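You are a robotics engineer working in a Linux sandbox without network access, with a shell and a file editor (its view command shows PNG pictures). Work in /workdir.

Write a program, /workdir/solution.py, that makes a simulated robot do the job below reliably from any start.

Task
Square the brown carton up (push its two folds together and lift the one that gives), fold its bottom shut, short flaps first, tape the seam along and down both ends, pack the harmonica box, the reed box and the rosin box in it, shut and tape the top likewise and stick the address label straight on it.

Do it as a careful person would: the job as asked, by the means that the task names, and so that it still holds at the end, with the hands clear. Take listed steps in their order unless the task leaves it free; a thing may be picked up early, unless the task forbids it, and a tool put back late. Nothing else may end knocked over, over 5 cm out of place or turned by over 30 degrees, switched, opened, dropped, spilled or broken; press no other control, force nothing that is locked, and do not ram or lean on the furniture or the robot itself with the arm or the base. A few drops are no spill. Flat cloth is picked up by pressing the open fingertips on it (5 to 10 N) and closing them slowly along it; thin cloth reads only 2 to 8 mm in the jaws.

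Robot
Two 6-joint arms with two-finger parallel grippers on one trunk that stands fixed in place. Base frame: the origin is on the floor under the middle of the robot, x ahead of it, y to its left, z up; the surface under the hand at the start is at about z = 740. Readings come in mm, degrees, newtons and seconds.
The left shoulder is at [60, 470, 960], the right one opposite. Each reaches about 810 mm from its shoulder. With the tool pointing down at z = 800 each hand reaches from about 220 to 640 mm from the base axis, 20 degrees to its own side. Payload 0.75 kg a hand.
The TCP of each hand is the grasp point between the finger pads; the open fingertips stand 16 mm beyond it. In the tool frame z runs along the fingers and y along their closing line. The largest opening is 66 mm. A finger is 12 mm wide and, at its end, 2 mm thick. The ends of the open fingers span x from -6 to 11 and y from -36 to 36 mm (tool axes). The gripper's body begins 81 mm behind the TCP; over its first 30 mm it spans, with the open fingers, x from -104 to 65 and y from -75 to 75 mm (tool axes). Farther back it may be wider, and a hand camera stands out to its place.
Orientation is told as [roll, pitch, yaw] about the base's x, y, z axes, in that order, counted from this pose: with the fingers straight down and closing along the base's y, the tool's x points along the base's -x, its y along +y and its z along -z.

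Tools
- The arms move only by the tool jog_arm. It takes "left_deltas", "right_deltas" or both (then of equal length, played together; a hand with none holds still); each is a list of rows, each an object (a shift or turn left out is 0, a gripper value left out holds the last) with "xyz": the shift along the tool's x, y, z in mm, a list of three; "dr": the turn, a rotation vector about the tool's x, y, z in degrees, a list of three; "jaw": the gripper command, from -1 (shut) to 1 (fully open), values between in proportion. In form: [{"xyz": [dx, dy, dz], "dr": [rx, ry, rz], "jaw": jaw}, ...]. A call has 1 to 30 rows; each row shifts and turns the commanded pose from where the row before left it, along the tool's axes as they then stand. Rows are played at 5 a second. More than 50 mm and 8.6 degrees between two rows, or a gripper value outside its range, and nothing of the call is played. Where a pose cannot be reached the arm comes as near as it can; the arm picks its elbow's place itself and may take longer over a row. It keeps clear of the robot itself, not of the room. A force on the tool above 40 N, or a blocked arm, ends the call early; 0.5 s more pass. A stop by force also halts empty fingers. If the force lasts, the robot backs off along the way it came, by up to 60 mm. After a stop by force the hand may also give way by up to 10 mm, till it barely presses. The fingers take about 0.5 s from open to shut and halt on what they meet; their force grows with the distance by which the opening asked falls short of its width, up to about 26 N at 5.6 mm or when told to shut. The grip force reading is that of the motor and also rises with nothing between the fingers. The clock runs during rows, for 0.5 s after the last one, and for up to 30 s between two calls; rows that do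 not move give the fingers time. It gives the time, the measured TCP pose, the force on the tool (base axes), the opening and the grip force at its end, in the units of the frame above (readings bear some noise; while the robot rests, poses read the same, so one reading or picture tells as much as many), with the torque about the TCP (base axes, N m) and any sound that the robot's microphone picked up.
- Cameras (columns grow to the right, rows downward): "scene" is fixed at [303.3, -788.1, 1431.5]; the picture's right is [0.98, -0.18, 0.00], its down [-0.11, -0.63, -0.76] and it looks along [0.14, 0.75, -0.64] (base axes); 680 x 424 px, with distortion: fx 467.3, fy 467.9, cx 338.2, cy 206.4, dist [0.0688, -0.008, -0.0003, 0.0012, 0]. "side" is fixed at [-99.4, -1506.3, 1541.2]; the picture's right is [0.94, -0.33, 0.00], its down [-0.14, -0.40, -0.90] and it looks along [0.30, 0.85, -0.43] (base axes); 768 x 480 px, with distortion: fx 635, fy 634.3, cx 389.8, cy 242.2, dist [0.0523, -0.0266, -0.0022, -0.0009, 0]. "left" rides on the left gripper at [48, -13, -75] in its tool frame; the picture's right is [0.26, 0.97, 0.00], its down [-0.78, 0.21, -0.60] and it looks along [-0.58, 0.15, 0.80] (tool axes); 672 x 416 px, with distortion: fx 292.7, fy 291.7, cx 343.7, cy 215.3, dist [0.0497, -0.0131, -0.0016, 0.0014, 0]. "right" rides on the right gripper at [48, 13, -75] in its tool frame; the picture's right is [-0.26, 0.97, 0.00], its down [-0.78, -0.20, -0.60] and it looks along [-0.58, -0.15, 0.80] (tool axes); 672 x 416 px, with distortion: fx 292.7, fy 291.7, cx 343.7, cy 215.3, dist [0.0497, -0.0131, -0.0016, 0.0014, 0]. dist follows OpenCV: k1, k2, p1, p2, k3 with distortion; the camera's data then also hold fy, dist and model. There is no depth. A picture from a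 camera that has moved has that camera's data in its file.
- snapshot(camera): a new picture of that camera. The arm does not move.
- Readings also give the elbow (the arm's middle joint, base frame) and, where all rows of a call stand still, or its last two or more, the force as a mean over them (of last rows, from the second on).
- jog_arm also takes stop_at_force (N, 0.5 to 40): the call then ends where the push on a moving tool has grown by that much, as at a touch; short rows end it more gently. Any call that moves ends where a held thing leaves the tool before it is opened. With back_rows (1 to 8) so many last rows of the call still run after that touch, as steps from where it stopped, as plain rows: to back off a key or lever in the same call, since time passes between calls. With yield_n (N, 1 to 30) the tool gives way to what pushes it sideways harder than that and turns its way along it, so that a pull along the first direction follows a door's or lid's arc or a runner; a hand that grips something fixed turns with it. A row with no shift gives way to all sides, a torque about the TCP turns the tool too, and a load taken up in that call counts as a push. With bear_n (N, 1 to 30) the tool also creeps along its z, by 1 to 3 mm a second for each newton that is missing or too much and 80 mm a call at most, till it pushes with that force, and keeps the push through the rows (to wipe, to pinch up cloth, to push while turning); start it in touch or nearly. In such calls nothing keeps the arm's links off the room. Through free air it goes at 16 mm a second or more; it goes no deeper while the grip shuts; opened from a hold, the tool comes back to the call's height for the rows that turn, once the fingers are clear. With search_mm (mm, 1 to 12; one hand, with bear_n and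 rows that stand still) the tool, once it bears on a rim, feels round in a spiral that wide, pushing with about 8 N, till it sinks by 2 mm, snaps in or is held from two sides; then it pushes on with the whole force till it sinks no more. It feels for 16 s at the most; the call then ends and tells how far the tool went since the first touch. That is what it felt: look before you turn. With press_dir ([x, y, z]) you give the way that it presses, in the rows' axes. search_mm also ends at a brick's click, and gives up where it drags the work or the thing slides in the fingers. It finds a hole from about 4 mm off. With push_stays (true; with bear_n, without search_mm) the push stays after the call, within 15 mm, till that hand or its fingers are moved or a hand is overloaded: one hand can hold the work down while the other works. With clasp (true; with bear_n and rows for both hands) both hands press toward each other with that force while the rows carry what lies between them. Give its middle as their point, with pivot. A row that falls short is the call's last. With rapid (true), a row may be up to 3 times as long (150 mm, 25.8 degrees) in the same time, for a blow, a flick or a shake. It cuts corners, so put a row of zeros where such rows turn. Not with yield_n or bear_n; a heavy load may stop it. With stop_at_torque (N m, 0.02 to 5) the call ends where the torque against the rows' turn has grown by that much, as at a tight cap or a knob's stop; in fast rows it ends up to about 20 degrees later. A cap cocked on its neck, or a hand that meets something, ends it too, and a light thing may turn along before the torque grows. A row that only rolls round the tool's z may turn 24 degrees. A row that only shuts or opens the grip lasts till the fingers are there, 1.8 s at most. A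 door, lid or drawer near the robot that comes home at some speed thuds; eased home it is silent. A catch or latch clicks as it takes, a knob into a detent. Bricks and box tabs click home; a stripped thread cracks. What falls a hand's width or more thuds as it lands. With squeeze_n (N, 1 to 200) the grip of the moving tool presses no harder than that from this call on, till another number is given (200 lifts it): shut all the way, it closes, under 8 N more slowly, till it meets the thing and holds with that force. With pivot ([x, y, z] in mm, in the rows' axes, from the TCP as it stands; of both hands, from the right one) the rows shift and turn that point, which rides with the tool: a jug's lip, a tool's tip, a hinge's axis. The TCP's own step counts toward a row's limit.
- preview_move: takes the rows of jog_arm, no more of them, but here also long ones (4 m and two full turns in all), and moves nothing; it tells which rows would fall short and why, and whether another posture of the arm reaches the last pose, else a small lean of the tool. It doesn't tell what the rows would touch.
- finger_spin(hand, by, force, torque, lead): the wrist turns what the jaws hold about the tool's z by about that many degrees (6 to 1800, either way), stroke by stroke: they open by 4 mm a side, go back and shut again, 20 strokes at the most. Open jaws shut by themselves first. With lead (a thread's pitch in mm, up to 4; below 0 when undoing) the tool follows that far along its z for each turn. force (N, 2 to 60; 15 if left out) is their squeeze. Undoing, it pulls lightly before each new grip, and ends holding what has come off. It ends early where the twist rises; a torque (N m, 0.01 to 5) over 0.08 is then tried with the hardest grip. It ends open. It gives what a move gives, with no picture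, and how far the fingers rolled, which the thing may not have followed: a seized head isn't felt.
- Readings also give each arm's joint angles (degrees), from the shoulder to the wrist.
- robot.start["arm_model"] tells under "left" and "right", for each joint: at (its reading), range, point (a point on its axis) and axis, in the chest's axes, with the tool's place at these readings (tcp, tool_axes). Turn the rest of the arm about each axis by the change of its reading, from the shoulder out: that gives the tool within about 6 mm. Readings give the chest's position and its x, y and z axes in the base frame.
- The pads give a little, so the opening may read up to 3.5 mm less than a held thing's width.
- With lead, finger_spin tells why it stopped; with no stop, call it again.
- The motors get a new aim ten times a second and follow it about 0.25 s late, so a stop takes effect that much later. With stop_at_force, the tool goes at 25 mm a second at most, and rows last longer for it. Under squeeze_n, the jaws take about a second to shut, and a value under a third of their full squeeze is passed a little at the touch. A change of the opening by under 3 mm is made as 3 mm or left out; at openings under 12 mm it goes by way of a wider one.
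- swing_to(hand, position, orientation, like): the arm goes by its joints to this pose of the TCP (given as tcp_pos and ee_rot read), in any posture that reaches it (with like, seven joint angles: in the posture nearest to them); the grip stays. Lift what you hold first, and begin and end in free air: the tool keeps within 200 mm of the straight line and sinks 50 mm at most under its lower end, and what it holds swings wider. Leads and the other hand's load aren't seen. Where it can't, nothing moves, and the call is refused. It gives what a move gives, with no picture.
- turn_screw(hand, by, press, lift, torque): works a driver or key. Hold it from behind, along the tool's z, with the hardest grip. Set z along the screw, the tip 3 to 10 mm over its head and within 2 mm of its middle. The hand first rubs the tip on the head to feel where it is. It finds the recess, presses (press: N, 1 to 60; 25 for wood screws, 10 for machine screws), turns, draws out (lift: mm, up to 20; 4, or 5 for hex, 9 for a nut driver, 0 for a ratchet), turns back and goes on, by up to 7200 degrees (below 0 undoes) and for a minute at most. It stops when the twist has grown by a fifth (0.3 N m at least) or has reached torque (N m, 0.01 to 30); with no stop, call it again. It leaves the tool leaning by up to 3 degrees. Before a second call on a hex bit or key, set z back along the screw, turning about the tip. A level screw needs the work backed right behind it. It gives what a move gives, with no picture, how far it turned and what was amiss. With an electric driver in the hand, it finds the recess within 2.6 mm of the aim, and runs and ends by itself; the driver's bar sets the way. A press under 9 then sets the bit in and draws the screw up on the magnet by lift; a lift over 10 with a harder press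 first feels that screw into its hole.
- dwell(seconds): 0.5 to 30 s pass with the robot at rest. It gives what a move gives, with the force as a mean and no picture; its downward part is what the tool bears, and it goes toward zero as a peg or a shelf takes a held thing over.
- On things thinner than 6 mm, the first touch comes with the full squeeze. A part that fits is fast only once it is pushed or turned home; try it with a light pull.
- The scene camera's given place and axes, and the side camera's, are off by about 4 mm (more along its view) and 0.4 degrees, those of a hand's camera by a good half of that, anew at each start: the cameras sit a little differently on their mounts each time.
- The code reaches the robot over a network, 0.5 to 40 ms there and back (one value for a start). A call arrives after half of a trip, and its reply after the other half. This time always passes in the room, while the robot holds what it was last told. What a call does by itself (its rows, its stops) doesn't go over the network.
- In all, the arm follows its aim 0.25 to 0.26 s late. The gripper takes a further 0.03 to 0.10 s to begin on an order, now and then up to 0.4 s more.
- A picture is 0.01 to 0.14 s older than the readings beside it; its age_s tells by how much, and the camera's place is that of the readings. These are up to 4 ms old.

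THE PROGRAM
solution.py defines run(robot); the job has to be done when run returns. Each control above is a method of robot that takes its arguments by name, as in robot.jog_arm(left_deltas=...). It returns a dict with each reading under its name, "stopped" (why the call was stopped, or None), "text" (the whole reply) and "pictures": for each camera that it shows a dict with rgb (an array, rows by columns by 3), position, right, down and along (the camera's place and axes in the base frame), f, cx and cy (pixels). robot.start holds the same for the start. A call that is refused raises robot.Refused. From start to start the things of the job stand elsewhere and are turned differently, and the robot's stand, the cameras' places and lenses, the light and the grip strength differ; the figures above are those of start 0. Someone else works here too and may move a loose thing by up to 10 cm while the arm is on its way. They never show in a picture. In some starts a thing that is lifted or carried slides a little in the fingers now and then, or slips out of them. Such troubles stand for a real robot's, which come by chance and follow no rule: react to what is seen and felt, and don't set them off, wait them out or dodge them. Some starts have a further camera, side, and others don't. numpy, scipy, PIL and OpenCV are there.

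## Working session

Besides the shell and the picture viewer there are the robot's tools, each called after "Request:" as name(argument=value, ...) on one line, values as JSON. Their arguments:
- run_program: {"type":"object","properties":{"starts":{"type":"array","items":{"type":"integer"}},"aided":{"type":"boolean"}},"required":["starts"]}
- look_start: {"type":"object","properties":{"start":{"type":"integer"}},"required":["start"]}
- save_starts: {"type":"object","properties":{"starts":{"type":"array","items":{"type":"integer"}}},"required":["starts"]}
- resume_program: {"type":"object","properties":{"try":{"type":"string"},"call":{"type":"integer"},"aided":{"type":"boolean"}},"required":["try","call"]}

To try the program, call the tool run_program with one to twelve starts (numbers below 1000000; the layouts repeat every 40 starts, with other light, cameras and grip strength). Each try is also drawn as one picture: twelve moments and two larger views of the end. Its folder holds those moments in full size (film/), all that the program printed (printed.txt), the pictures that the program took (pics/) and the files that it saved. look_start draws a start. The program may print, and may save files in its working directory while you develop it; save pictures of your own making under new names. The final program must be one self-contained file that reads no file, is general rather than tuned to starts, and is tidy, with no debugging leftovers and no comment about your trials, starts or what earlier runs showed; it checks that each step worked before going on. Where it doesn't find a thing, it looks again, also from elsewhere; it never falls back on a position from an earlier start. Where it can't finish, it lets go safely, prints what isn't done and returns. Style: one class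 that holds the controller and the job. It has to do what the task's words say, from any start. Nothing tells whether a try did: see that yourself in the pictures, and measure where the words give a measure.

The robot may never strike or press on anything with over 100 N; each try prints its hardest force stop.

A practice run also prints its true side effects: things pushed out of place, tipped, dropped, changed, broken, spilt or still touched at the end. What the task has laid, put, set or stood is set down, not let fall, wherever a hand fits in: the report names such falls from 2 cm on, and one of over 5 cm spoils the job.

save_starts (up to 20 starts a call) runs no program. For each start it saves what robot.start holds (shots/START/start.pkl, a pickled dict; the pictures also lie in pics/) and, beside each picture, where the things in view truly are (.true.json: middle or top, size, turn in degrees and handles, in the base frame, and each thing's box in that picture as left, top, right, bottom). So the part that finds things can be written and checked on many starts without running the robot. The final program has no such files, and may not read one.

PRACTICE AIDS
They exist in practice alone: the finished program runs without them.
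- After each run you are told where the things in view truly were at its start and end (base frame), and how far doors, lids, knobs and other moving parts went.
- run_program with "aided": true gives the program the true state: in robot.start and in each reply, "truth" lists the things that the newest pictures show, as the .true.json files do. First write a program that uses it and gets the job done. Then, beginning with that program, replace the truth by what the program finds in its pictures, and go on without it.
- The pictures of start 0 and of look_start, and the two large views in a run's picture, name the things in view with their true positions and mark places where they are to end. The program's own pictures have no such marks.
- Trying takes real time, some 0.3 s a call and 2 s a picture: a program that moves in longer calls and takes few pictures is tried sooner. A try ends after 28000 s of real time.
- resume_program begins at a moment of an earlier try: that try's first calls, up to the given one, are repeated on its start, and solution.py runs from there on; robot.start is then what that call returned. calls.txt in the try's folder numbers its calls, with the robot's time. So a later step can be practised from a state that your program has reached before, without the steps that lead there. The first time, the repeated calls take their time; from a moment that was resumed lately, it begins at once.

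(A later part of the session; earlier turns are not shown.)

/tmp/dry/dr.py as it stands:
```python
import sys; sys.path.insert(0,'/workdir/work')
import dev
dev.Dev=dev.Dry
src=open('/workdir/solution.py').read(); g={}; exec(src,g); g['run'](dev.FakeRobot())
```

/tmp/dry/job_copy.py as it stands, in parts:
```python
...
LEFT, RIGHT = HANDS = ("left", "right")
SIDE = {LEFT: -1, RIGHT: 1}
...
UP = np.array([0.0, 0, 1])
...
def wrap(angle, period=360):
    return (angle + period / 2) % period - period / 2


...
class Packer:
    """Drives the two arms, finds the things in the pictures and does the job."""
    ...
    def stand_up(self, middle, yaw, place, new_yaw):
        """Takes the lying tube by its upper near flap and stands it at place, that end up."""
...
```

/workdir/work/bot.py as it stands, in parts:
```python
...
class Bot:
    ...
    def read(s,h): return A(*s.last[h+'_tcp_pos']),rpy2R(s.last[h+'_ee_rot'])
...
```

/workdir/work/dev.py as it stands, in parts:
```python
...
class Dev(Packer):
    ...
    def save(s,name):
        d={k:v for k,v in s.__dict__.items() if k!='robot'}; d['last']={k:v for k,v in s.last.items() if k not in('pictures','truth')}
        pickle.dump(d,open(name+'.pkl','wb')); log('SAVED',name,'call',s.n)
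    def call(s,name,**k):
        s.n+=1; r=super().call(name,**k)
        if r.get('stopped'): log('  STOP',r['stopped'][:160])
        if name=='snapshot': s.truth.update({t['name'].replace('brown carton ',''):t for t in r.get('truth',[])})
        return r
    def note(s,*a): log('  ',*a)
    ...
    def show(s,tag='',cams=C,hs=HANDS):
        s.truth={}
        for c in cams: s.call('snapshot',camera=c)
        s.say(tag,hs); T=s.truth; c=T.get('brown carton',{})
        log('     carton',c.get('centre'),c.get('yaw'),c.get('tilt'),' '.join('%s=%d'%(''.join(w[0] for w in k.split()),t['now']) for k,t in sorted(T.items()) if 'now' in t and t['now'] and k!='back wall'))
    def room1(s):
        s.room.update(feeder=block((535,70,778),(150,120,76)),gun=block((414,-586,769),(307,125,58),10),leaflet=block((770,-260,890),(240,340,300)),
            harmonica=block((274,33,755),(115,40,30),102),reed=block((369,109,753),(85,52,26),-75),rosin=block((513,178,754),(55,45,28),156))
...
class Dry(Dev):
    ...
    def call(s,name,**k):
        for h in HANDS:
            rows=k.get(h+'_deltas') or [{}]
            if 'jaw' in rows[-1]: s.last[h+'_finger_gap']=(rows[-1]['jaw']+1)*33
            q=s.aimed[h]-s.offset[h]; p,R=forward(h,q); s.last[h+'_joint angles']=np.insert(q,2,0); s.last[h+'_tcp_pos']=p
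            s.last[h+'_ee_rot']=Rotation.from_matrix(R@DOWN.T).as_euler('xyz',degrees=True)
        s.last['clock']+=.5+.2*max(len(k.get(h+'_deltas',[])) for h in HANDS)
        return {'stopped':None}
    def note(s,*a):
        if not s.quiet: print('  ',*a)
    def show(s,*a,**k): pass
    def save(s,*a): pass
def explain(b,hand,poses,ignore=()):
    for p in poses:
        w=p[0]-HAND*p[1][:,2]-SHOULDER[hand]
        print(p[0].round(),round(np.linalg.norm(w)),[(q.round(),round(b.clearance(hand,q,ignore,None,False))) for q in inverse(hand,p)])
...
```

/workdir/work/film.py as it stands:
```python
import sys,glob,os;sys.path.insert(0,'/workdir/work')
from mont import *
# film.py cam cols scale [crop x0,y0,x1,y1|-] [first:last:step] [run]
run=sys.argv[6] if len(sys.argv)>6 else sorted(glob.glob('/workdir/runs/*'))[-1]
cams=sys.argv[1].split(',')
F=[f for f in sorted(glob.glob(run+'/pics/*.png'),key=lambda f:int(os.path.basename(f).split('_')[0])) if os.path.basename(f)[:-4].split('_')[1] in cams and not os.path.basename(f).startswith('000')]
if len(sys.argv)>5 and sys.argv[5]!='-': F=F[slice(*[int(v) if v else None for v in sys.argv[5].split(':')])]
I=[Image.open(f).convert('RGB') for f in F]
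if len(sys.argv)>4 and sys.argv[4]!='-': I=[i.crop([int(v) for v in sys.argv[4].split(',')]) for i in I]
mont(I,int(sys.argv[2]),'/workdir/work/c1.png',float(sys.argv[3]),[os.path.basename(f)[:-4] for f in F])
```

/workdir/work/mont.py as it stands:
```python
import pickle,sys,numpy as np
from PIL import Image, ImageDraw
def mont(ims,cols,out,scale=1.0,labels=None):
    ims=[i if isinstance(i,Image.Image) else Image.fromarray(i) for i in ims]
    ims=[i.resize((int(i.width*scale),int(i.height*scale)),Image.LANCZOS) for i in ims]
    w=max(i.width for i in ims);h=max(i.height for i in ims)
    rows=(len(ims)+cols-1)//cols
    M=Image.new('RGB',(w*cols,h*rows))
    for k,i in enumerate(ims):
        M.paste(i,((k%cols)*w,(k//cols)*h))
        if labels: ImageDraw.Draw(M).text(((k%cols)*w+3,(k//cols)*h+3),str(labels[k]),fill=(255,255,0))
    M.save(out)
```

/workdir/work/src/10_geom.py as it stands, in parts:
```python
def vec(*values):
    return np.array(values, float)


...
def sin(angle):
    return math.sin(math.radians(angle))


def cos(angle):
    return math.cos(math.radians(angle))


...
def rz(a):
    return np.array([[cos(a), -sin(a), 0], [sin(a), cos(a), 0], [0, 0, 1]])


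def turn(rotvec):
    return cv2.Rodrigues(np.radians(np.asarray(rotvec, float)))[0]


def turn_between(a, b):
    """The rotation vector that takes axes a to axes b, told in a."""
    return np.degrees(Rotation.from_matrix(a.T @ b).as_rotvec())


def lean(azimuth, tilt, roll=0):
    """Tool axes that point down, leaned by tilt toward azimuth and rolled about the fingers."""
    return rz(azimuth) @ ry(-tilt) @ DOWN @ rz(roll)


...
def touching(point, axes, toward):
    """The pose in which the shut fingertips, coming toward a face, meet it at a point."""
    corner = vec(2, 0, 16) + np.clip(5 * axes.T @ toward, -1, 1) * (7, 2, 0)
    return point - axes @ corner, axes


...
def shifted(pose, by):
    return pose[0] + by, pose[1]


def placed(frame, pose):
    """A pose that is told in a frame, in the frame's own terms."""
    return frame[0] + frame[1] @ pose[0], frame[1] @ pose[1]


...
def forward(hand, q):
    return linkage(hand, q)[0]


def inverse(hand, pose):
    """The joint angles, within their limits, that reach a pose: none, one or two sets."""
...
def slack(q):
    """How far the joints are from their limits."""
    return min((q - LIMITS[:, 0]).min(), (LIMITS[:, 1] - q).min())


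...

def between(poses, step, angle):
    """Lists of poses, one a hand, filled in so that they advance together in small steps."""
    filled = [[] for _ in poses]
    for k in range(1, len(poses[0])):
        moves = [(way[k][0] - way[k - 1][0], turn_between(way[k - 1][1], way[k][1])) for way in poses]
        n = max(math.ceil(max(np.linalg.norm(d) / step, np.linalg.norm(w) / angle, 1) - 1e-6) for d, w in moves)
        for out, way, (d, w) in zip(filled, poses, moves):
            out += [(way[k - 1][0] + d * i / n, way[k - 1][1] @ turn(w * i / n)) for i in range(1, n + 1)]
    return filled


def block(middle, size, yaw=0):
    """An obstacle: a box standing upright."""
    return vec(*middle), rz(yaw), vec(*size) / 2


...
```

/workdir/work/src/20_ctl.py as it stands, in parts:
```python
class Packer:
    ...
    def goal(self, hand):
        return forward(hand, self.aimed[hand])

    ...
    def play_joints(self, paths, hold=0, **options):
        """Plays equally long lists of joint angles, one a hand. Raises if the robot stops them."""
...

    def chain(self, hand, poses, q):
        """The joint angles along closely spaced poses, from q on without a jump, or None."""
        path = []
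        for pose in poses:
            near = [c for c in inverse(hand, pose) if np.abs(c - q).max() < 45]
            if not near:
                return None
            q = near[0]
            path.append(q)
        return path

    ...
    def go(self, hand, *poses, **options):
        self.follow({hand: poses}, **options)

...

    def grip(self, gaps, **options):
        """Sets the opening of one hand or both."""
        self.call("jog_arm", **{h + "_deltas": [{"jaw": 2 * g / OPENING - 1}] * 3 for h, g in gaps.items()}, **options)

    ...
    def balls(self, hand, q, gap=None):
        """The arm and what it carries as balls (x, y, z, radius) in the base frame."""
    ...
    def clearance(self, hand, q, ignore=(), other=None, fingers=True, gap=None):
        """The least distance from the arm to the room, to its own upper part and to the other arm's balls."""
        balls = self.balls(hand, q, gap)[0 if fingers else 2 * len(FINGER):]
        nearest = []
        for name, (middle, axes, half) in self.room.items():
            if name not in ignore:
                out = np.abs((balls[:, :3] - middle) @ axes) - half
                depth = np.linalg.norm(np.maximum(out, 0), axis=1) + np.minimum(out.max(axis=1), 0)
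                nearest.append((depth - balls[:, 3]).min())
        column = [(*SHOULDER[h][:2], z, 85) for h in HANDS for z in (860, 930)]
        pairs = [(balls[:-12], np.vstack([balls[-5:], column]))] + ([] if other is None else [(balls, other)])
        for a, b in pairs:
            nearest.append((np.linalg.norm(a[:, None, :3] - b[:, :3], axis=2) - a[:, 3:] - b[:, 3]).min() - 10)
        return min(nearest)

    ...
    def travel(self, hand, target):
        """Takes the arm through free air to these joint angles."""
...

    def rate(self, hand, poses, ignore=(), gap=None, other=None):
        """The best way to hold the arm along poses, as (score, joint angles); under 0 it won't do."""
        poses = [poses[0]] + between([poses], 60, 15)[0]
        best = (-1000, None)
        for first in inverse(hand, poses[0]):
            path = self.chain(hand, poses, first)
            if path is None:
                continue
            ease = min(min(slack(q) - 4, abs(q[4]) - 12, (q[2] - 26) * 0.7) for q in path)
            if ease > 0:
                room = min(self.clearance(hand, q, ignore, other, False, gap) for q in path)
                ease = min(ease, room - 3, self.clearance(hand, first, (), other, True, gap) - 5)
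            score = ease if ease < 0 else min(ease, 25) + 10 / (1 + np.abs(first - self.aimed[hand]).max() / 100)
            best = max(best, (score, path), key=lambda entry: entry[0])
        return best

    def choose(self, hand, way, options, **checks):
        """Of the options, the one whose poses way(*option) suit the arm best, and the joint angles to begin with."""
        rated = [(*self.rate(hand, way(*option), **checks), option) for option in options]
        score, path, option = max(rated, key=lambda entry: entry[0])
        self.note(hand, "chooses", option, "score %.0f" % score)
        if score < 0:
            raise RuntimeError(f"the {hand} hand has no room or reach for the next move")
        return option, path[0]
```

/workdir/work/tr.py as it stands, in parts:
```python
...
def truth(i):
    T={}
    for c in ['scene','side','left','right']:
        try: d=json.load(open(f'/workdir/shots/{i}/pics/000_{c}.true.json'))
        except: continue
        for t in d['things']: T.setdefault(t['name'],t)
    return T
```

View /workdir/work/c1.png

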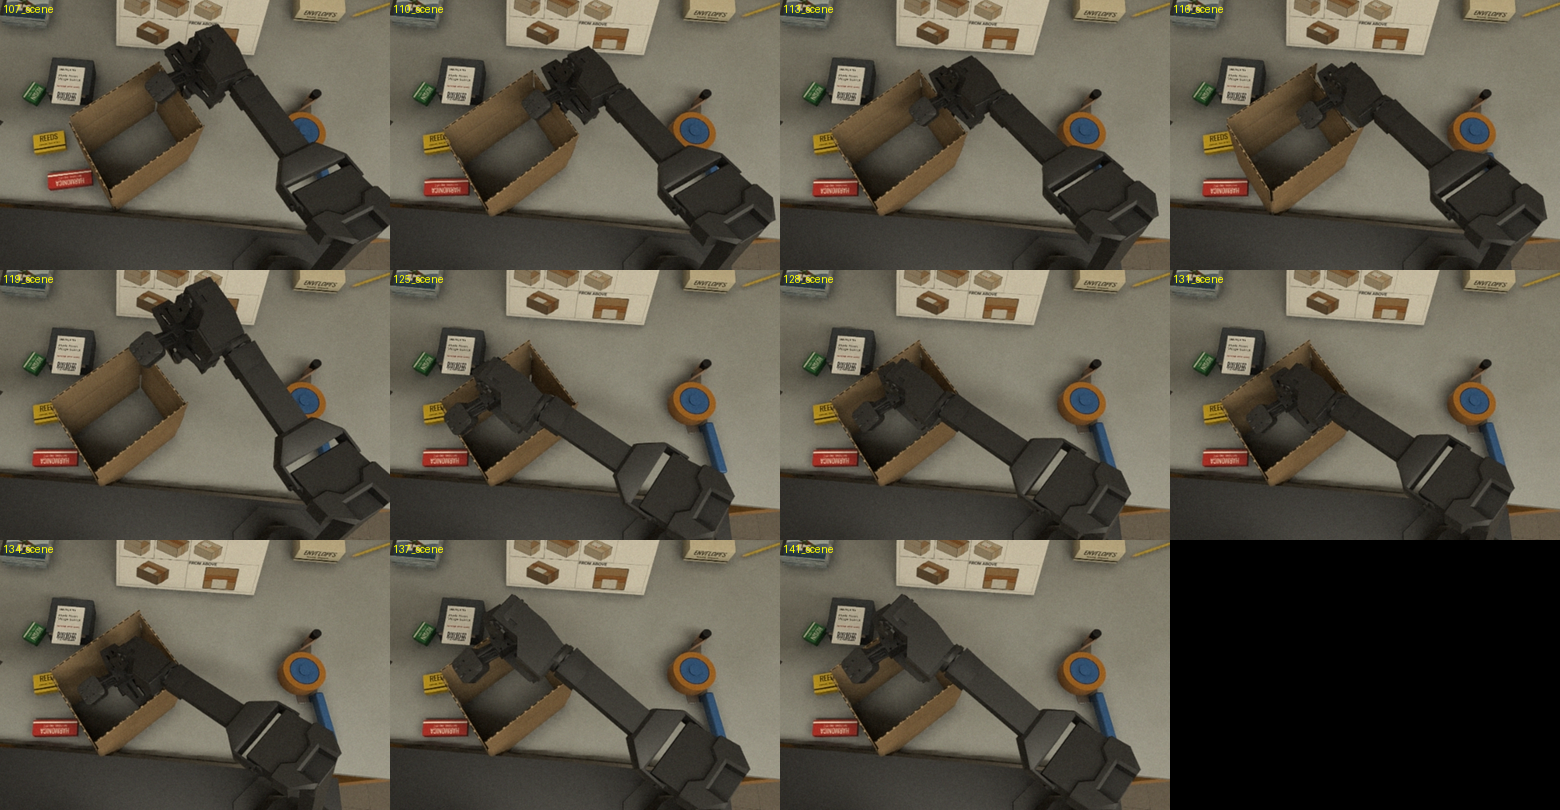

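```bash
cd /workdir/work
python3 - <<'E'
p='/workdir/work/src/20_ctl.py'; s=open(p).read()
a=s.index('    def chain('); b=s.index('    def go(')
s=s[:a]+'''    def chain(self, ways, begin, step, angle):
        """Joint angles, a list a hand, from begin along lists of poses in straight lines and small steps. Also gives
        the places of the poses in these lists. None where a pose can't be reached without a jump."""
        paths, marks = {h: [begin[h]] for h in ways}, [0]
        for k in range(len(next(iter(ways.values())))):
            starts = {h: forward(h, paths[h][-1]) for h in ways}
            moves = {h: (ways[h][k][0] - p, turn_between(axes, ways[h][k][1])) for h, (p, axes) in starts.items()}
            full = 1 / math.ceil(max(max(np.linalg.norm(d) / step, np.linalg.norm(w) / angle, 1) - 1e-6
                                     for d, w in moves.values()))
            done, stride = 0, full
            while done < 1 - 1e-6:
                share, found = min(done + stride, 1), {}
                for h, (p, axes) in starts.items():
                    pose = p + share * moves[h][0], axes @ turn(share * moves[h][1])
                    found[h] = next((q for q in inverse(h, pose) if np.abs(q - paths[h][-1]).max() < 2 * angle + 4), None)
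                if any(q is None for q in found.values()):
                    stride /= 2
                    if stride < full / 10:
                        return None
                    continue
                done, stride = share, min(2 * stride, full)
                for h in ways:
                    paths[h].append(found[h])
            marks.append(len(paths[h]) - 1)
        return paths, marks

    def follow(self, ways, step=20, angle=5, **options):
        """Takes one hand or both along lists of poses in straight lines."""
        found = self.chain(ways, self.aimed, step, angle)
        if not found:
            raise RuntimeError("a pose is out of reach")
        self.play_joints({h: path[1:] for h, path in found[0].items()}, **options)

'''+s[b:]
a=s.index('    def rate(')
s=s[:a]+'''    def rate(self, hand, poses, ignore=(), gap=None, other=None):
        """The best way to hold the arm along poses, as a score and the joint angles at each; under 0 it won't do."""
        best = (-1000, None)
        if not all(inverse(hand, pose) for pose in poses):
            return best
        for first in inverse(hand, poses[0]):
            found = self.chain({hand: poses[1:]}, {hand: first}, 60, 15)
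            if not found:
                continue
            path = found[0][hand]
            ease = min(min(slack(q) - 4, abs(q[4]) - 10, (q[2] - 26) * 0.7) for q in path)
            if ease > 0:
                room = min(self.clearance(hand, q, ignore, other, False, gap) for q in path)
                ease = min(ease, room - 3, self.clearance(hand, first, (), other, True, gap) - 5)
            score = ease if ease < 0 else min(ease, 25) + 10 / (1 + np.abs(first - self.aimed[hand]).max() / 100)
            best = max(best, (score, [path[k] for k in found[1]]), key=lambda entry: entry[0])
        return best

    def choose(self, hand, way, options, **checks):
        """Of the options, the one whose poses way(*option) suit the arm best, and the joint angles to begin with."""
        rated = [(*self.rate(hand, way(*option), **checks), option) for option in options]
        score, path, option = max(rated, key=lambda entry: entry[0])
        self.note(hand, "chooses", option, "score %.0f" % score)
        if score < 0:
            raise RuntimeError(f"the {hand} hand has no room or reach for the next move")
        return option, path[0]

    def ready_both(self, way, options, **checks):
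        """Takes both arms to the beginning of those poses way(hand, *option) that suit them best and keep them
        apart, and gives these."""
        rated = {}
        for hand in HANDS:
            entries = [(*self.rate(hand, way(hand, *option), **checks), option) for option in options]
            rated[hand] = [(score, path, option, [self.balls(hand, q) for q in path])
                           for score, path, option in sorted(entries, key=lambda entry: -entry[0])[:8] if score >= 0]

        def merit(pair):
            room = min(distance(a, b) for a, b in zip(pair[0][3], pair[1][3]))
            return min(pair[0][0], pair[1][0], room - 5) + 0.01 * (pair[0][0] + pair[1][0])

        best = max(itertools.product(rated[LEFT], rated[RIGHT]), key=merit, default=None)
        if best is None or merit(best) < 0:
            raise RuntimeError("the two hands have no room or reach for the next move")
        self.note("both choose", best[0][2], best[1][2], "score %.0f" % merit(best))
        for hand, entry in zip(HANDS, best):
            self.travel(hand, entry[1][0])
        return {hand: way(hand, *entry[2]) for hand, entry in zip(HANDS, best)}
'''
s=s.replace('''        pairs = [(balls[:-12], np.vstack([balls[-5:], column]))] + ([] if other is None else [(balls, other)])
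        for a, b in pairs:
            nearest.append((np.linalg.norm(a[:, None, :3] - b[:, :3], axis=2) - a[:, 3:] - b[:, 3]).min() - 10)
''','''        nearest.append(distance(balls[:-12], np.vstack([balls[-5:], column])) - 10)
        if other is not None:
            nearest.append(distance(balls, other) - 10)
''')
open(p,'w').write(s)
p='/workdir/work/src/10_geom.py'; s=open(p).read()
a=s.index('def between('); b=s.index('def block(')
s=s[:a]+'''def distance(a, b):
    """The least distance between two sets of balls (x, y, z, radius)."""
    return (np.linalg.norm(a[:, None, :3] - b[:, :3], axis=2) - a[:, 3:] - b[:, 3]).min()


def part(ways, first, last=None):
    return {hand: poses[first:last] for hand, poses in ways.items()}


'''+s[b:]
open(p,'w').write(s)
E
cat > src/60_fold.py <<'E'

    # ---- Folding the flaps

    def fold_short(self, top, over=132, dwell=60):
        """Folds in both short flaps of the opening top, so far and so long that they spring back to level."""
        def push(hand, angle, tilt, roll, back=0):
            end = SIDE[hand]
            normal = vec(end * cos(angle), 0, sin(angle))
            point = vec(end * 120, 0, -3.5) + 62 * vec(-end * sin(angle), 0, cos(angle)) + (3.5 + back) * normal
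            tool = lean(90 + 90 * end, np.interp(angle, (30, 90), (35, tilt)), roll)
            return placed(top, touching(point, tool, -normal))

        def way(hand, *option):
            return [shifted(push(hand, 0, *option, 15), 45 * UP), push(hand, 0, *option, 12),
                    *[push(hand, a, *option) for a in np.linspace(0, over, 10)],
                    push(hand, 110, *option, 5), push(hand, 90, *option, 10), shifted(push(hand, 90, *option, 10), 90 * UP)]

        self.grip({h: 0 for h in HANDS})
        ways = self.ready_both(way, list(itertools.product((22, 15), (0, 180))), ignore=("carton",))
        self.follow(part(ways, 1, 6), step=8); self.show("45")
        self.follow(part(ways, 6, 9), step=8); self.show("90")
        self.follow(part(ways, 9, 12), step=8); self.show("over")
        for _ in range(dwell // 30):
            self.call("dwell", seconds=30)
        self.show("dwelt")
        self.follow(part(ways, 12), step=12); self.show("free")

    def fold_long(self, top, dwell=0):
        """Folds both long flaps down on the short ones. They spring back to a ridge."""
        def push(hand, angle, skew, tilt, roll, back=0):
            side = -SIDE[hand]
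            normal = vec(0, side * cos(angle), sin(angle))
            point = vec(0, side * 85, 0) + 60 * vec(0, -side * sin(angle), cos(angle)) + (3.5 + back) * normal
            return placed(top, touching(point, lean(-side * (90 - skew), tilt, roll), -normal))

        def way(hand, *option):
            return [shifted(push(hand, 0, *option, 15), 45 * UP), push(hand, 0, *option, 12),
                    *[push(hand, a, *option) for a in np.linspace(0, 91, 7)],
                    push(hand, 70, *option, 3), push(hand, 45, *option, 10), push(hand, 45, *option, 60)]

        ways = self.ready_both(way, list(itertools.product((-30, 0, 30, 55), (35, 50), (0, 180, 90, -90))), ignore=("carton",))
        self.follow(part(ways, 1, 6), step=8); self.show("45")
        self.follow(part(ways, 6, 9), step=8); self.show("90")
        for _ in range(dwell // 30):
            self.call("dwell", seconds=30)
        self.follow(part(ways, 9), step=12); self.show("free")
E
cat > ../solution.py <<'E'
import sys; sys.path.insert(0,'/workdir/work')
from dev import *
def run(robot):
    b=Dev(robot,'037/s3'); b.room1()
    b.room['carton']=block((379,-166,876),(247,177,274),-50)
    top=(vec(379,-166,927),rz(-50))
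    b.fold_short(top)
    b.save('s4')
    b.fold_long(top)
    b.save('s5')
E
cd /tmp/dry; time python3 dr.py 2>&1 | grep -v '^  File\|^    '
```

```text
Traceback (most recent call last):
RuntimeError: the two hands have no room or reach for the next move
real	0m0.442s
user	0m0.508s
sys	0m0.061s
```

```bash
cd /workdir/work; cat >> dev.py <<'E'
def _both(s,way,options,**k):
    try: return Packer.ready_both(s,way,options,**k)
    except RuntimeError:
        if not s.quiet:
            for hand in HANDS:
                R=[(s.rate(hand,way(hand,*o),**k)[0],sum(bool(inverse(hand,p)) for p in way(hand,*o)),o) for o in options]; R.sort(reverse=True)
                print(hand,[(round(r[0]),r[2]) for r in R[:6]])
                if R[0][0]<0: explain(s,hand,way(hand,*R[0][2]),k.get('ignore',()))
        raise
Dry.ready_both=_both
E
cd /tmp/dry; time python3 dr.py 2>&1 | grep -v '^  File\|^    '
```

```text
left [(-1000, (22, 180)), (-1000, (22, 0)), (-1000, (15, 180)), (-1000, (15, 0))]
[ 279.  -47. 1038.] 514 [(array([  71.,   19.,   75.,  -15.,   54., -153.]), 80), (array([ 71.,  19.,  75., 165., -54.,  27.]), 80)]
[281. -50. 993.] 497 [(array([  71.,   21.,   81.,  -17.,   46., -151.]), 80), (array([ 71.,  21.,  81., 163., -46.,  29.]), 80)]
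[289. -59. 993.] 507 [(array([  71.,   23.,   78.,  -16.,   47., -152.]), 80), (array([ 71.,  23.,  78., 164., -47.,  28.]), 80)]
[299. -71. 992.] 521 [(array([  70.,   26.,   73.,  -15.,   49., -153.]), 80), (array([ 70.,  26.,  73., 165., -49.,  27.]), 80)]
[309. -82. 987.] 532 [(array([  69.,   29.,   69.,  -14.,   50., -154.]), 80), (array([ 69.,  29.,  69., 166., -50.,  26.]), 80)]
[318. -93. 979.] 551 [(array([  69.,   34.,   60.,  -12.,   55., -157.]), 80), (array([ 69.,  34.,  60., 168., -55.,  23.]), 80)]
[ 328. -105.  971.] 573 [(array([  68.,   41.,   49.,   -9.,   62., -160.]), 80), (array([ 68.,  41.,  49., 171., -62.,  20.]), 80)]
[ 337. -116.  961.] 593 [(array([  67.,   49.,   35.,   -8.,   71., -162.]), 80), (array([ 67.,  49.,  35., 172., -71.,  18.]), 80)]
[ 341. -120.  946.] 605 [(array([  66.,   59.,   19.,   -6.,   81., -164.]), 80), (array([ 66.,  59.,  19., 174., -81.,  16.]), 80)]
[ 340. -120.  930.] 601 [(array([  66.,   57.,   25.,   -6.,   77., -163.]), 80), (array([ 66.,  57.,  25., 174., -77.,  17.]), 80)]
[ 337. -116.  915.] 593 [(array([  67.,   54.,   35.,   -6.,   71., -162.]), 80), (array([ 67.,  54.,  35., 174., -71.,  18.]), 80)]
[ 332. -110.  901.] 583 [(array([  67.,   50.,   43.,   -7.,   65., -162.]), 80), (array([ 67.,  50.,  43., 173., -65.,  18.]), 80)]
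[ 340. -120.  927.] 601 [(array([  66.,   56.,   26.,   -6.,   76., -163.]), 80), (array([ 66.,  56.,  26., 174., -76.,  17.]), 80)]
[ 341. -121.  954.] 609 []
[ 341. -121. 1044.] 641 []
right [(19, (22, 0)), (19, (15, 0)), (19, (22, 180)), (19, (15, 180))]
Traceback (most recent call last):
RuntimeError: the two hands have no room or reach for the next move
real	0m0.384s
user	0m0.516s
sys	0m0.029s
```

```bash
cd /workdir/work; python3 - <<'E'
p='/workdir/work/src/60_fold.py'; s=open(p).read()
s=s.replace("np.interp(angle, (30, 90), (35, tilt))","np.interp(angle, (90, over), (42, tilt))")
s=s.replace("shifted(push(hand, 90, *option, 10), 90 * UP)]","backed(push(hand, 90, *option, 30), 70)]")
open(p,'w').write(s)
p='/workdir/work/src/10_geom.py'; s=open(p).read()
s=s.replace('''def placed(''','''def backed(pose, by):
    """The pose drawn back along the fingers."""
    return shifted(pose, -by * pose[1][:, 2])


def placed(''')
open(p,'w').write(s)
E
cd /tmp/dry; time python3 dr.py 2>&1 | grep -v '^  File\|^    '
```

```text
   both choose (22, 0) (22, 180) score 17
   both choose (55, 50, 180) (-30, 35, 90) score 11
real	0m1.069s
user	0m1.205s
sys	0m0.038s
```

Request:
resume_program(try="037_start1", call=83, aided=true)

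```text
start 1: the program crashed; ended at 279 s after 26 calls; force stops 0; side effects: post carton back bottom is still touched; post carton front bottom is still touched; picture: runs/039_start1/film.png
truly, at the start (base frame, mm): brown carton middle [390.0, -165.0, 742.0], turned -90.0 degrees; harmonica box middle [274.0, 33.0, 755.0], turned 102.0 degrees; brown carton inside top [345.0, -165.0, 828.0], turned -90.0 degrees; reed box middle [369.0, 109.0, 753.0], turned -75.0 degrees; rosin box middle [513.0, 178.0, 754.0], turned 156.0 degrees; address label middle [520.0, 70.0, 815.0], turned -90.0 degrees; brown carton back wall middle [390.0, -335.0, 752.0], turned to 178.0 degrees (shut 90.0, open 0.0); brown carton back top flap middle [484.0, -335.0, 752.0], turned to 0.0 degrees (shut 90.0, open 0.0); brown carton front top flap middle [484.0, -165.0, 742.0], turned to 0.0 degrees (shut 90.0, open 0.0); brown carton left wall middle [390.0, -130.0, 749.0], turned to 2.0 degrees (shut 90.0, open 0.0); brown carton left top flap middle [480.0, -130.0, 749.0], turned to 0.0 degrees (shut 90.0, open 0.0); brown carton back bottom flap middle [296.0, -335.0, 752.0], turned to 0.0 degrees (shut 90.0, open 0.0); brown carton front bottom flap middle [296.0, -165.0, 742.0], turned to 0.0 degrees (shut 90.0, open 0.0); brown carton left bottom flap middle [300.0, -130.0, 749.0], turned to 0.0 degrees (shut 90.0, open 0.0); label feeder middle [546.0, 70.0, 777.0], turned -90.0 degrees; blue tape gun middle [414.0, -586.0, 769.0], turned 10.0 degrees
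truly, at the end (base frame, mm): brown carton middle [345.0, -191.0, 876.0], turned -57.0 degrees; harmonica box middle [274.0, 33.0, 755.0], turned 102.0 degrees; brown carton inside top [418.0, -144.0, 921.0], turned -57.0 degrees; reed box middle [369.0, 109.0, 753.0], turned -75.0 degrees; rosin box middle [513.0, 178.0, 754.0], turned 156.0 degrees; address label middle [520.0, 70.0, 815.0], turned -90.0 degrees; brown carton front bottom flap middle [348.0, -189.0, 970.0], turned to 4.4 degrees (shut 90.0, open 0.0); brown carton back bottom flap middle [487.0, -101.0, 970.0], turned to 7.3 degrees (shut 90.0, open 0.0); brown carton back wall middle [492.0, -98.0, 876.0], turned to 90.6 degrees (shut 90.0, open 0.0); brown carton left bottom flap middle [374.0, -76.0, 936.0], turned to 72.3 degrees (shut 90.0, open 0.0); brown carton right bottom flap middle [462.0, -211.0, 934.0], turned to 76.1 degrees (shut 90.0, open 0.0); brown carton left wall middle [352.0, -42.0, 876.0], turned to 89.4 degrees (shut 90.0, open 0.0); brown carton front top flap middle [345.0, -191.0, 783.0], turned to -0.3 degrees (shut 90.0, open 0.0); brown carton right wall middle [484.0, -247.0, 876.0], turned to 89.4 degrees (shut 90.0, open 0.0); brown carton back top flap middle [491.0, -98.0, 783.0], turned to 1.0 degrees (shut 90.0, open 0.0); brown carton left top flap middle [352.0, -42.0, 787.0], turned to -0.0 degrees (shut 90.0, open 0.0)
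truly, parts that move: brown carton back wall turns from 90 (shut) to 0 (open) degrees: 178 at the start, 90 to 178 on the way, 90.6 at the end; brown carton back top flap turns from 90 (shut) to 0 (open) degrees: 0 at the start, 0 to 1.4 on the way, 1 at the end; brown carton front top flap turns from 90 (shut) to 0 (open) degrees: 0 at the start, -5.7 to 1.4 on the way, -0.3 at the end; brown carton left wall turns from 90 (shut) to 0 (open) degrees: 2 at the start, 2 to 90 on the way, 89.4 at the end; brown carton left top flap turns from 90 (shut) to 0 (open) degrees: 0 at the start, 0 to 0 on the way, -0 at the end; brown carton back bottom flap turns from 90 (shut) to 0 (open) degrees: 0 at the start, -1.3 to 8.9 on the way, 7.3 at the end; brown carton front bottom flap turns from 90 (shut) to 0 (open) degrees: 0 at the start, 0 to 7.1 on the way, 4.4 at the end; brown carton left bottom flap turns from 90 (shut) to 0 (open) degrees: 0 at the start, 0 to 119.2 on the way, 72.3 at the end
Traceback (most recent call last):
  File "solution.py", line 9, in run
    b.fold_long(top)
    ~~~~~~~~~~~^^^^^
  File "/workdir/runs/039_start1/job_copy.py", line 662, in fold_long
    self.follow(part(ways, 6, 9), step=8); self.show("90")
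    ~~~~~~~~~~~^^^^^^^^^^^^^^^^^^^^^^^^^^
  File "/workdir/runs/039_start1/job_copy.py", line 292, in follow
    self.play_joints({h: path[1:] for h, path in found[0].items()}, **options)
    ~~~~~~~~~~~~~~~~^^^^^^^^^^^^^^^^^^^^^^^^^^^^^^^^^^^^^^^^^^^^^^^^^^^^^^^^^^
  File "/workdir/runs/039_start1/job_copy.py", line 259, in play_joints
    raise RuntimeError("a move was stopped: " + stopped)
RuntimeError: a move was stopped: stopped in row 7 (left hand): the arm was blocked (hand on something outside); the commanded pose is now the measured one
```

```bash
cd /workdir; work/lg; python3 work/film.py scene 4 0.75 160,40,680,400
```

```text
   both choose (22, 0) (22, 180) score 17
45 #89 t=191 L p[313 -97 982] e[-8.2 -0.1 -0.6] F[-8 14  0] g0.0 R p[ 448 -252  976] e[  9.  -14.2  -3.1] F[13 -3  0] g0.0
     carton [311.0, -221.0, 876.0] -50.0 90 bbf=-1 fbf=0 ftf=1 lbf=40 lw=89 rbf=33 rw=89
90 #92 t=193 L p[ 335 -121  955] e[-4.4 -2.6  7.8] F[-1  0  6] g0.0 R p[ 428 -225  947] e[ 6.6 -8.8  2.5] F[ 3 -4  6] g0.0
     carton [310.0, -218.0, 876.0] -50.0 90 bbf=-1 fbf=0 ftf=1 lbf=78 lw=89 rbf=80 rw=89
over #95 t=195 L p[ 338 -114  912] e[ 3.7 -1.5  9. ] F[-5 11  0] g0.0 R p[ 424 -217  902] e[-2.3  4.7  0.2] F[6 4 2] g0.0
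     carton [310.0, -216.0, 876.0] -50.0 90 bbf=-1 fbf=0 ftf=0 lbf=117 lw=89 rbf=126 rw=89
dwelt #99 t=256 L p[ 339 -114  909] e[ 4.4 -1.4  6. ] F[0 1 2] g0.0 R p[ 422 -218  903] e[-3.5  3.6  1.9] F[0 0 1] g0.0
     carton [310.0, -216.0, 876.0] -50.0 90 bbf=-1 fbf=0 ftf=0 lbf=119 lw=89 rbf=124 rw=89
free #102 t=260 L p[ 308  -82 1022] e[-0.7  0.1 -5.2] F[  3 -10   0] g0.0 R p[ 452 -253 1023] e[ 0.8 -1.7 -1.4] F[-9 -2 -2] g0.0
     carton [310.0, -216.0, 876.0] -51.0 90 bbf=-1 fbf=0 ftf=0 lbf=72 lw=89 rbf=76 rw=89
SAVED s4 call 102
   both choose (55, 50, 180) (-30, 35, 90) score 11
45 #108 t=277 L p[469 -93 989] e[54.5 35.4  3.8] F[-2 18 -1] g0.0 R p[ 330 -204  981] e[-7.2 -1.8 -3.6] F[-14 -11   4] g0.0
     carton [331.0, -198.0, 876.0] -56.0 90 bbf=8 btf=1 fbf=7 ftf=-5 lbf=72 lw=89 rbf=76 rw=89
  STOP stopped in row 7 (left hand): the arm was blocked (hand on something outside); the commanded pose is now the measured one
```

View /workdir/work/c1.png

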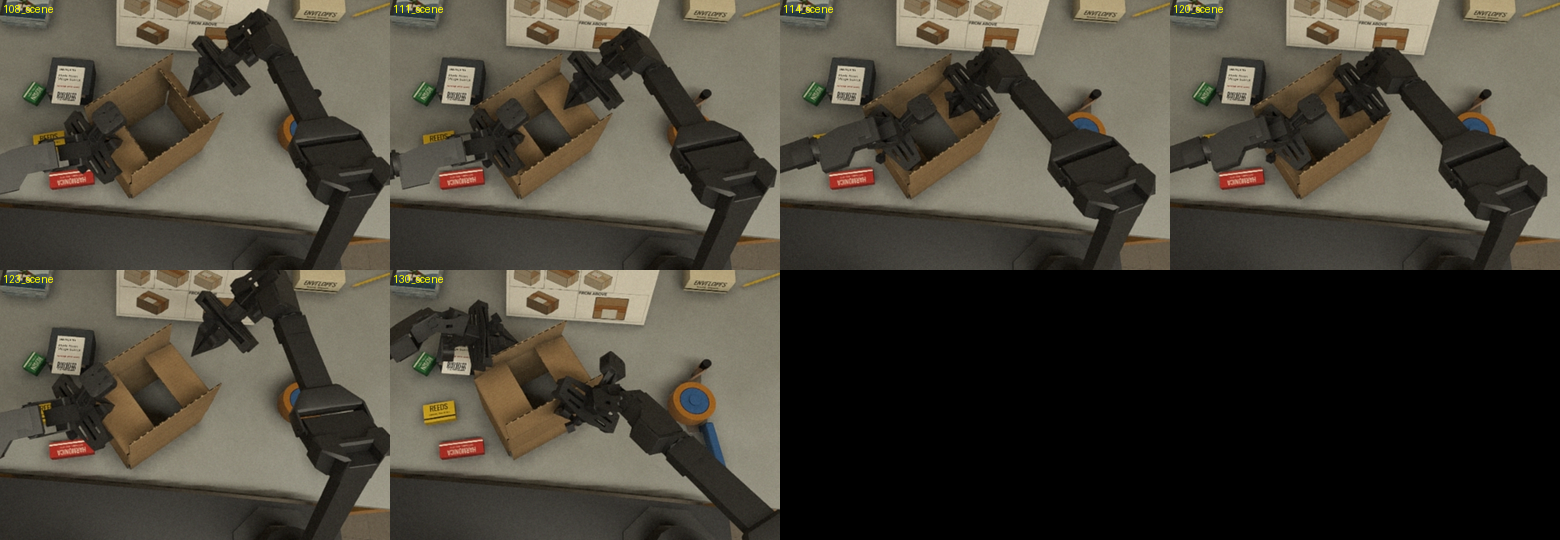

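```bash
cd /workdir/work
python3 - <<'E'
p='/workdir/work/src/60_fold.py'; s=open(p).read()
a=s.index('    def fold_short'); b=s.index('    def fold_long')
s=s[:a]+'''    def fold_short(self, top, over=146, dwell=0):
        """Folds in both short flaps of the opening top, so far that they spring back to level."""
        def push(hand, angle, roll, back=0):
            end = SIDE[hand]
            normal = vec(end * cos(angle), 0, sin(angle))
            point = vec(end * 120, 0, -3.5) + 62 * vec(-end * sin(angle), 0, cos(angle)) + (3.5 + back) * normal
            tool = lean(90 + 90 * end, np.interp(angle, (95, 150), (42, 8)), roll)
            return placed(top, touching(point, tool, -normal))

        def way(hand, roll):
            return [shifted(push(hand, 0, roll, 15), 45 * UP), push(hand, 0, roll, 12),
                    *[push(hand, a, roll) for a in np.linspace(0, over, 10)],
                    push(hand, 120, roll, 5), push(hand, 95, roll, 10), backed(push(hand, 90, roll, 30), 70)]

        self.grip({h: 0 for h in HANDS})
        ways = self.ready_both(way, [(0,), (180,)], ignore=("carton",))
        self.follow(part(ways, 1, 5), step=8); self.show("32")
        self.follow(part(ways, 5, 8), step=8); self.show("81")
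        self.follow(part(ways, 8, 12), step=8); self.show("over")
        self.settle({h: ways[h][11] for h in HANDS}); self.show("settled")
        for _ in range(dwell // 30):
            self.call("dwell", seconds=30)
        self.follow(part(ways, 12), step=12); self.show("free")

'''+s[b:]
open(p,'w').write(s)
p='/workdir/work/src/20_ctl.py'; s=open(p).read()
s=s.replace('''    def grip(''','''    def settle(self, poses, rounds=2, limit=12):
        """Brings the tools' points to these poses against light loads, by aiming beyond them."""
        for _ in range(rounds):
            beyond = {h: self.goal(h)[0] - self.pose(h)[0] for h in poses}
            if max(np.linalg.norm(self.pose(h)[0] - pose[0]) for h, pose in poses.items()) < 1:
                break
            self.follow({h: [shifted(pose, np.clip(beyond[h], -limit, limit))] for h, pose in poses.items()}, step=6, hold=1)

    def grip(''')
open(p,'w').write(s)
E
cat > ../solution.py <<'E'
import sys; sys.path.insert(0,'/workdir/work')
from dev import *
def run(robot):
    b=Dev(robot,'032/s2'); b.room1()
    b.room['carton']=block((397,-266,828),(276,260,178))
    b.travel(RIGHT,inverse(RIGHT,(vec(400,-600,1050),lean(0,10)))[0])
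    b.stand_up(vec(397,-266),-89,vec(384,-148),-50)
    b.save('s3')
    top=b.true_top(vec(378,-144,927),-50)
    b.room['carton']=block((*top[0][:2],876),(247,177,274),-50)
    b.fold_short(top)
    b.save('s4')
    top=b.true_top(vec(378,-144,927),-50)
    b.fold_long(top)
    b.save('s5')
E
cat >> dev.py <<'E'
def true_top(s,p,yaw):
    c=s.truth.get('brown carton')
    if not c or 'inside' not in s.truth: return p,rz(yaw)
    return vec(*s.truth['inside']['top'][:2],p[2]),rz(yaw+wrap(c['yaw']-yaw,180))
Dev.true_top=true_top
E
sed -i 's/def show(s,\*a,\*\*k): pass/def show(s,*a,**k): s.truth={}/' dev.py
cd /tmp/dry; time python3 dr.py 2>&1 | grep -v '^  File\|^    '
```

```text
   left chooses (-70, 40, 0) score 16
   both choose (0,) (180,) score 12
   both choose (55, 50, 180) (-30, 35, 90) score 19
real	0m1.357s
user	0m1.439s
sys	0m0.052s
```

Request:
resume_program(try="032_start1", call=56, aided=true)

```text
start 1: the program crashed; ended at 220 s after 53 calls; force stops 0; side effects: post carton back bottom is still touched; post carton front bottom is still touched; picture: runs/040_start1/film.png
truly, at the start (base frame, mm): brown carton middle [390.0, -165.0, 742.0], turned -90.0 degrees; harmonica box middle [274.0, 33.0, 755.0], turned 102.0 degrees; brown carton inside top [345.0, -165.0, 828.0], turned -90.0 degrees; reed box middle [369.0, 109.0, 753.0], turned -75.0 degrees; rosin box middle [513.0, 178.0, 754.0], turned 156.0 degrees; address label middle [520.0, 70.0, 815.0], turned -90.0 degrees; brown carton back wall middle [390.0, -335.0, 752.0], turned to 178.0 degrees (shut 90.0, open 0.0); brown carton back top flap middle [484.0, -335.0, 752.0], turned to 0.0 degrees (shut 90.0, open 0.0); brown carton front top flap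 middle [484.0, -165.0, 742.0], turned to 0.0 degrees (shut 90.0, open 0.0); brown carton left wall middle [390.0, -130.0, 749.0], turned to 2.0 degrees (shut 90.0, open 0.0); brown carton left top flap middle [480.0, -130.0, 749.0], turned to 0.0 degrees (shut 90.0, open 0.0); brown carton back bottom flap middle [296.0, -335.0, 752.0], turned to 0.0 degrees (shut 90.0, open 0.0); brown carton front bottom flap middle [296.0, -165.0, 742.0], turned to 0.0 degrees (shut 90.0, open 0.0); brown carton left bottom flap middle [300.0, -130.0, 749.0], turned to 0.0 degrees (shut 90.0, open 0.0); label feeder middle [546.0, 70.0, 777.0], turned -90.0 degrees; blue tape gun middle [414.0, -586.0, 769.0], turned 10.0 degrees
truly, at the end (base frame, mm): brown carton middle [343.0, -163.0, 876.0], turned -58.0 degrees; harmonica box middle [250.0, 33.0, 755.0], turned 81.0 degrees; brown carton inside top [417.0, -117.0, 921.0], turned -58.0 degrees; reed box middle [369.0, 109.0, 753.0], turned -75.0 degrees; rosin box middle [513.0, 178.0, 754.0], turned 156.0 degrees; address label middle [520.0, 70.0, 815.0], turned -90.0 degrees; brown carton front bottom flap middle [346.0, -161.0, 970.0], turned to 4.5 degrees (shut 90.0, open 0.0); brown carton back bottom flap middle [485.0, -75.0, 970.0], turned to 9.8 degrees (shut 90.0, open 0.0); brown carton back wall middle [491.0, -72.0, 876.0], turned to 90.4 degrees (shut 90.0, open 0.0); brown carton left bottom flap middle [375.0, -50.0, 932.0], turned to 78.1 degrees (shut 90.0, open 0.0); brown carton right bottom flap middle [460.0, -185.0, 932.0], turned to 78.5 degrees (shut 90.0, open 0.0); brown carton left wall middle [353.0, -14.0, 876.0], turned to 89.6 degrees (shut 90.0, open 0.0); brown carton front top flap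 middle [342.0, -164.0, 783.0], turned to -2.2 degrees (shut 90.0, open 0.0); brown carton right wall middle [482.0, -220.0, 876.0], turned to 89.6 degrees (shut 90.0, open 0.0); brown carton back top flap middle [491.0, -72.0, 783.0], turned to 0.9 degrees (shut 90.0, open 0.0); brown carton left top flap middle [353.0, -14.0, 787.0], turned to -0.0 degrees (shut 90.0, open 0.0)
truly, parts that move: brown carton back wall turns from 90 (shut) to 0 (open) degrees: 178 at the start, 83.6 to 178 on the way, 90.4 at the end; brown carton back top flap turns from 90 (shut) to 0 (open) degrees: 0 at the start, 0 to 1.4 on the way, 0.9 at the end; brown carton front top flap turns from 90 (shut) to 0 (open) degrees: 0 at the start, -2.3 to 2.7 on the way, -2.2 at the end; brown carton left wall turns from 90 (shut) to 0 (open) degrees: 2 at the start, 2 to 96.4 on the way, 89.6 at the end; brown carton left top flap turns from 90 (shut) to 0 (open) degrees: 0 at the start, 0 to 0 on the way, -0 at the end; brown carton back bottom flap turns from 90 (shut) to 0 (open) degrees: 0 at the start, -5.1 to 12.2 on the way, 9.8 at the end; brown carton front bottom flap turns from 90 (shut) to 0 (open) degrees: 0 at the start, 0 to 12.1 on the way, 4.5 at the end; brown carton left bottom flap turns from 90 (shut) to 0 (open) degrees: 0 at the start, 0 to 143.5 on the way, 78.1 at the end
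Traceback (most recent call last):
  File "solution.py", line 14, in run
    b.fold_long(top)
    ~~~~~~~~~~~^^^^^
  File "/workdir/runs/040_start1/job_copy.py", line 670, in fold_long
    self.follow(part(ways, 6, 9), step=8); self.show("90")
    ~~~~~~~~~~~^^^^^^^^^^^^^^^^^^^^^^^^^^
  File "/workdir/runs/040_start1/job_copy.py", line 292, in follow
    self.play_joints({h: path[1:] for h, path in found[0].items()}, **options)
    ~~~~~~~~~~~~~~~~^^^^^^^^^^^^^^^^^^^^^^^^^^^^^^^^^^^^^^^^^^^^^^^^^^^^^^^^^^
  File "/workdir/runs/040_start1/job_copy.py", line 259, in play_joints
    raise RuntimeError("a move was stopped: " + stopped)
RuntimeError: a move was stopped: stopped in row 8 (left hand): the arm was blocked (hand on something outside); the commanded pose is now the measured one
```

```bash
cd /workdir; work/lg | tail -n +14; python3 work/film.py scene 4 0.75 160,40,680,400 6:
```

```text
free #83 t=176 L p[ 397   -5 1037] e[-0.  -1.3 -3.4] F[ 6 -8  0] g40.5 R p[ 398 -601 1056] e[-1.7 -1.2  6.1] F[ 1  0 -1] g65.5
     carton [307.0, -194.0, 876.0] -50.0 90 bbf=-1 btf=0 fbf=0 lw=88 rw=88
SAVED s3 call 83
   both choose (0,) (180,) score 14
32 #89 t=190 L p[302 -59 988] e[-4.6  0.1  1.7] F[-7 11  0] g0.0 R p[ 452 -235  981] e[  9.1 -14.4  -2.3] F[12 -3  2] g0.0
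     carton [306.0, -192.0, 876.0] -50.0 90 bbf=-1 fbf=0 ftf=1 lbf=27 lw=88 rbf=19 rw=88
81 #92 t=193 L p[330 -92 962] e[-3.4 -1.3  7.7] F[-5  9  3] g0.0 R p[ 425 -200  954] e[  8.  -10.    2.5] F[ 3 -3  6] g0.0
     carton [304.0, -191.0, 876.0] -50.0 90 bbf=-1 fbf=0 ftf=1 lbf=72 lw=88 rbf=72 rw=88
over #95 t=196 L p[330 -81 899] e[ 5.3 -0.2  7.6] F[-5 11  1] g0.0 R p[ 421 -195  892] e[-4.4  5.9  1.8] F[6 6 1] g0.0
     carton [305.0, -190.0, 876.0] -50.0 90 bbf=-1 btf=1 fbf=0 lbf=133 lw=88 rbf=135 rw=88
settled #99 t=198 L p[322 -80 891] e[ 0.8 -1.6  2. ] F[ 0  0 -2] g0.0 R p[ 426 -200  891] e[-5.   7.8  2.6] F[0 4 3] g0.0
     carton [305.0, -190.0, 876.0] -50.0 90 bbf=-1 fbf=0 ftf=0 lbf=142 lw=88 rbf=141 rw=88
free #102 t=202 L p[ 305  -56 1023] e[ 1.2 -0.1 -3.9] F[ 4 -9  0] g0.0 R p[ 446 -225 1024] e[-0.1 -0.1 -0.5] F[-9 -2 -2] g0.0
     carton [305.0, -190.0, 876.0] -50.0 90 bbf=-1 fbf=0 ftf=0 lbf=78 lw=88 rbf=78 rw=88
SAVED s4 call 102
   both choose (55, 50, 180) (-30, 35, 90) score 23
45 #108 t=218 L p[453 -66 992] e[45.9 30.5  6.7] F[ 0 15  1] g0.0 R p[ 321 -170  982] e[-9.   0.3 -1.9] F[-13 -11   4] g0.0
     carton [323.0, -174.0, 876.0] -58.0 90 bbf=12 btf=1 fbf=12 ftf=-2 lbf=78 lw=89 rbf=78 rw=89
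  STOP stopped in row 8 (left hand): the arm was blocked (hand on something outside); the commanded pose is now the measured one
```

View /workdir/work/c1.png

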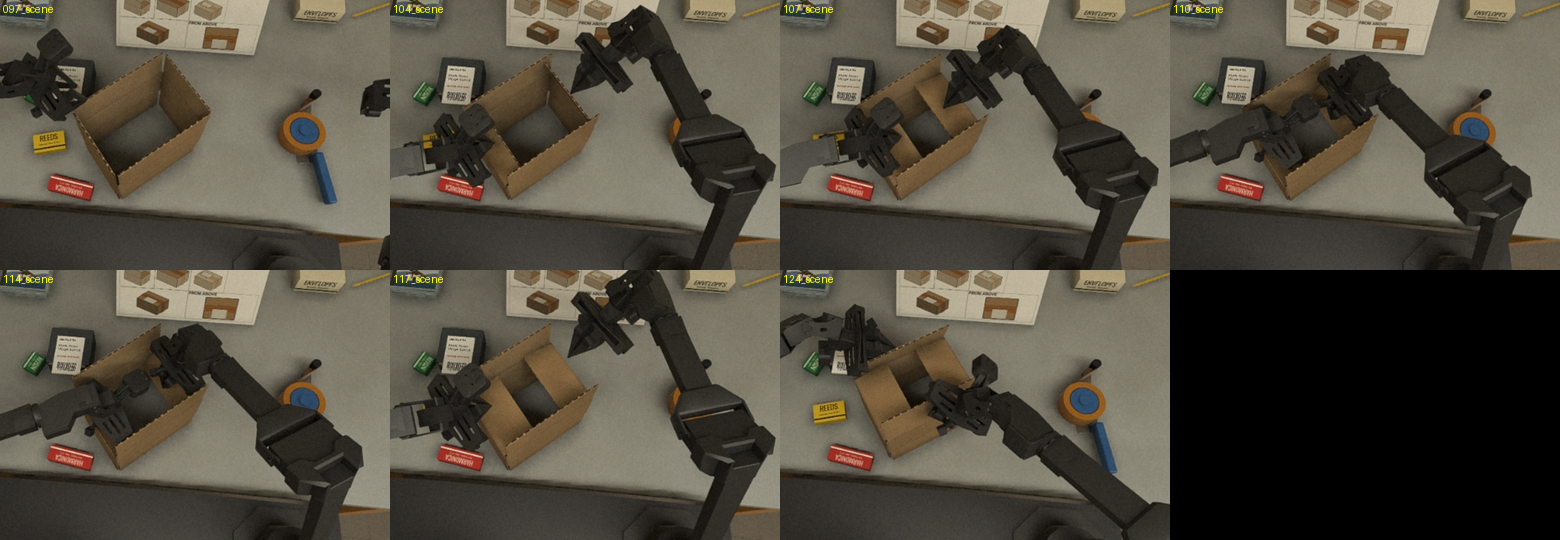

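```bash
cd /workdir/work; python3 - <<'E'
p='/workdir/work/src/60_fold.py'; s=open(p).read()
a=s.index('        self.follow(part(ways, 1, 5)'); b=s.index('    def fold_long')
s=s[:a]+'''        self.follow(part(ways, 1, 8), step=8)
        for n in dwell:
            self.follow(part(ways, 8, 12), step=8)
            self.settle({h: ways[h][11] for h in HANDS}); self.show("settled", ("scene",))
            for _ in range(n):
                self.call("dwell", seconds=30)
            self.show("dwelt", ("scene",))
            self.follow({h: ways[h][12:14] + ways[h][6:7] for h in HANDS}, step=12); self.show("rest %d" % n, ("scene",))
            self.call("dwell", seconds=10); self.show("later", ("scene",))
            self.follow(part(ways, 7, 8), step=8)
        self.follow(part(ways, 14), step=12); self.show("free")

'''+s[b:]
open(p,'w').write(s)
E
cat > ../solution.py <<'E'
import sys; sys.path.insert(0,'/workdir/work')
from dev import *
def run(robot):
    b=Dev(robot,'040/s3'); b.room1()
    top=b.true_top(vec(378,-144,927),-50)
    b.room['carton']=block((*top[0][:2],876),(247,177,274),-50)
    b.fold_short(top,146,(1,1,2,4))
    b.save('s4')
E
cd /tmp/dry; time python3 dr.py 2>&1 | grep -v '^  File\|^    '
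```

```text
   both choose (0,) (180,) score 14
real	0m0.661s
user	0m0.765s
sys	0m0.049s
```

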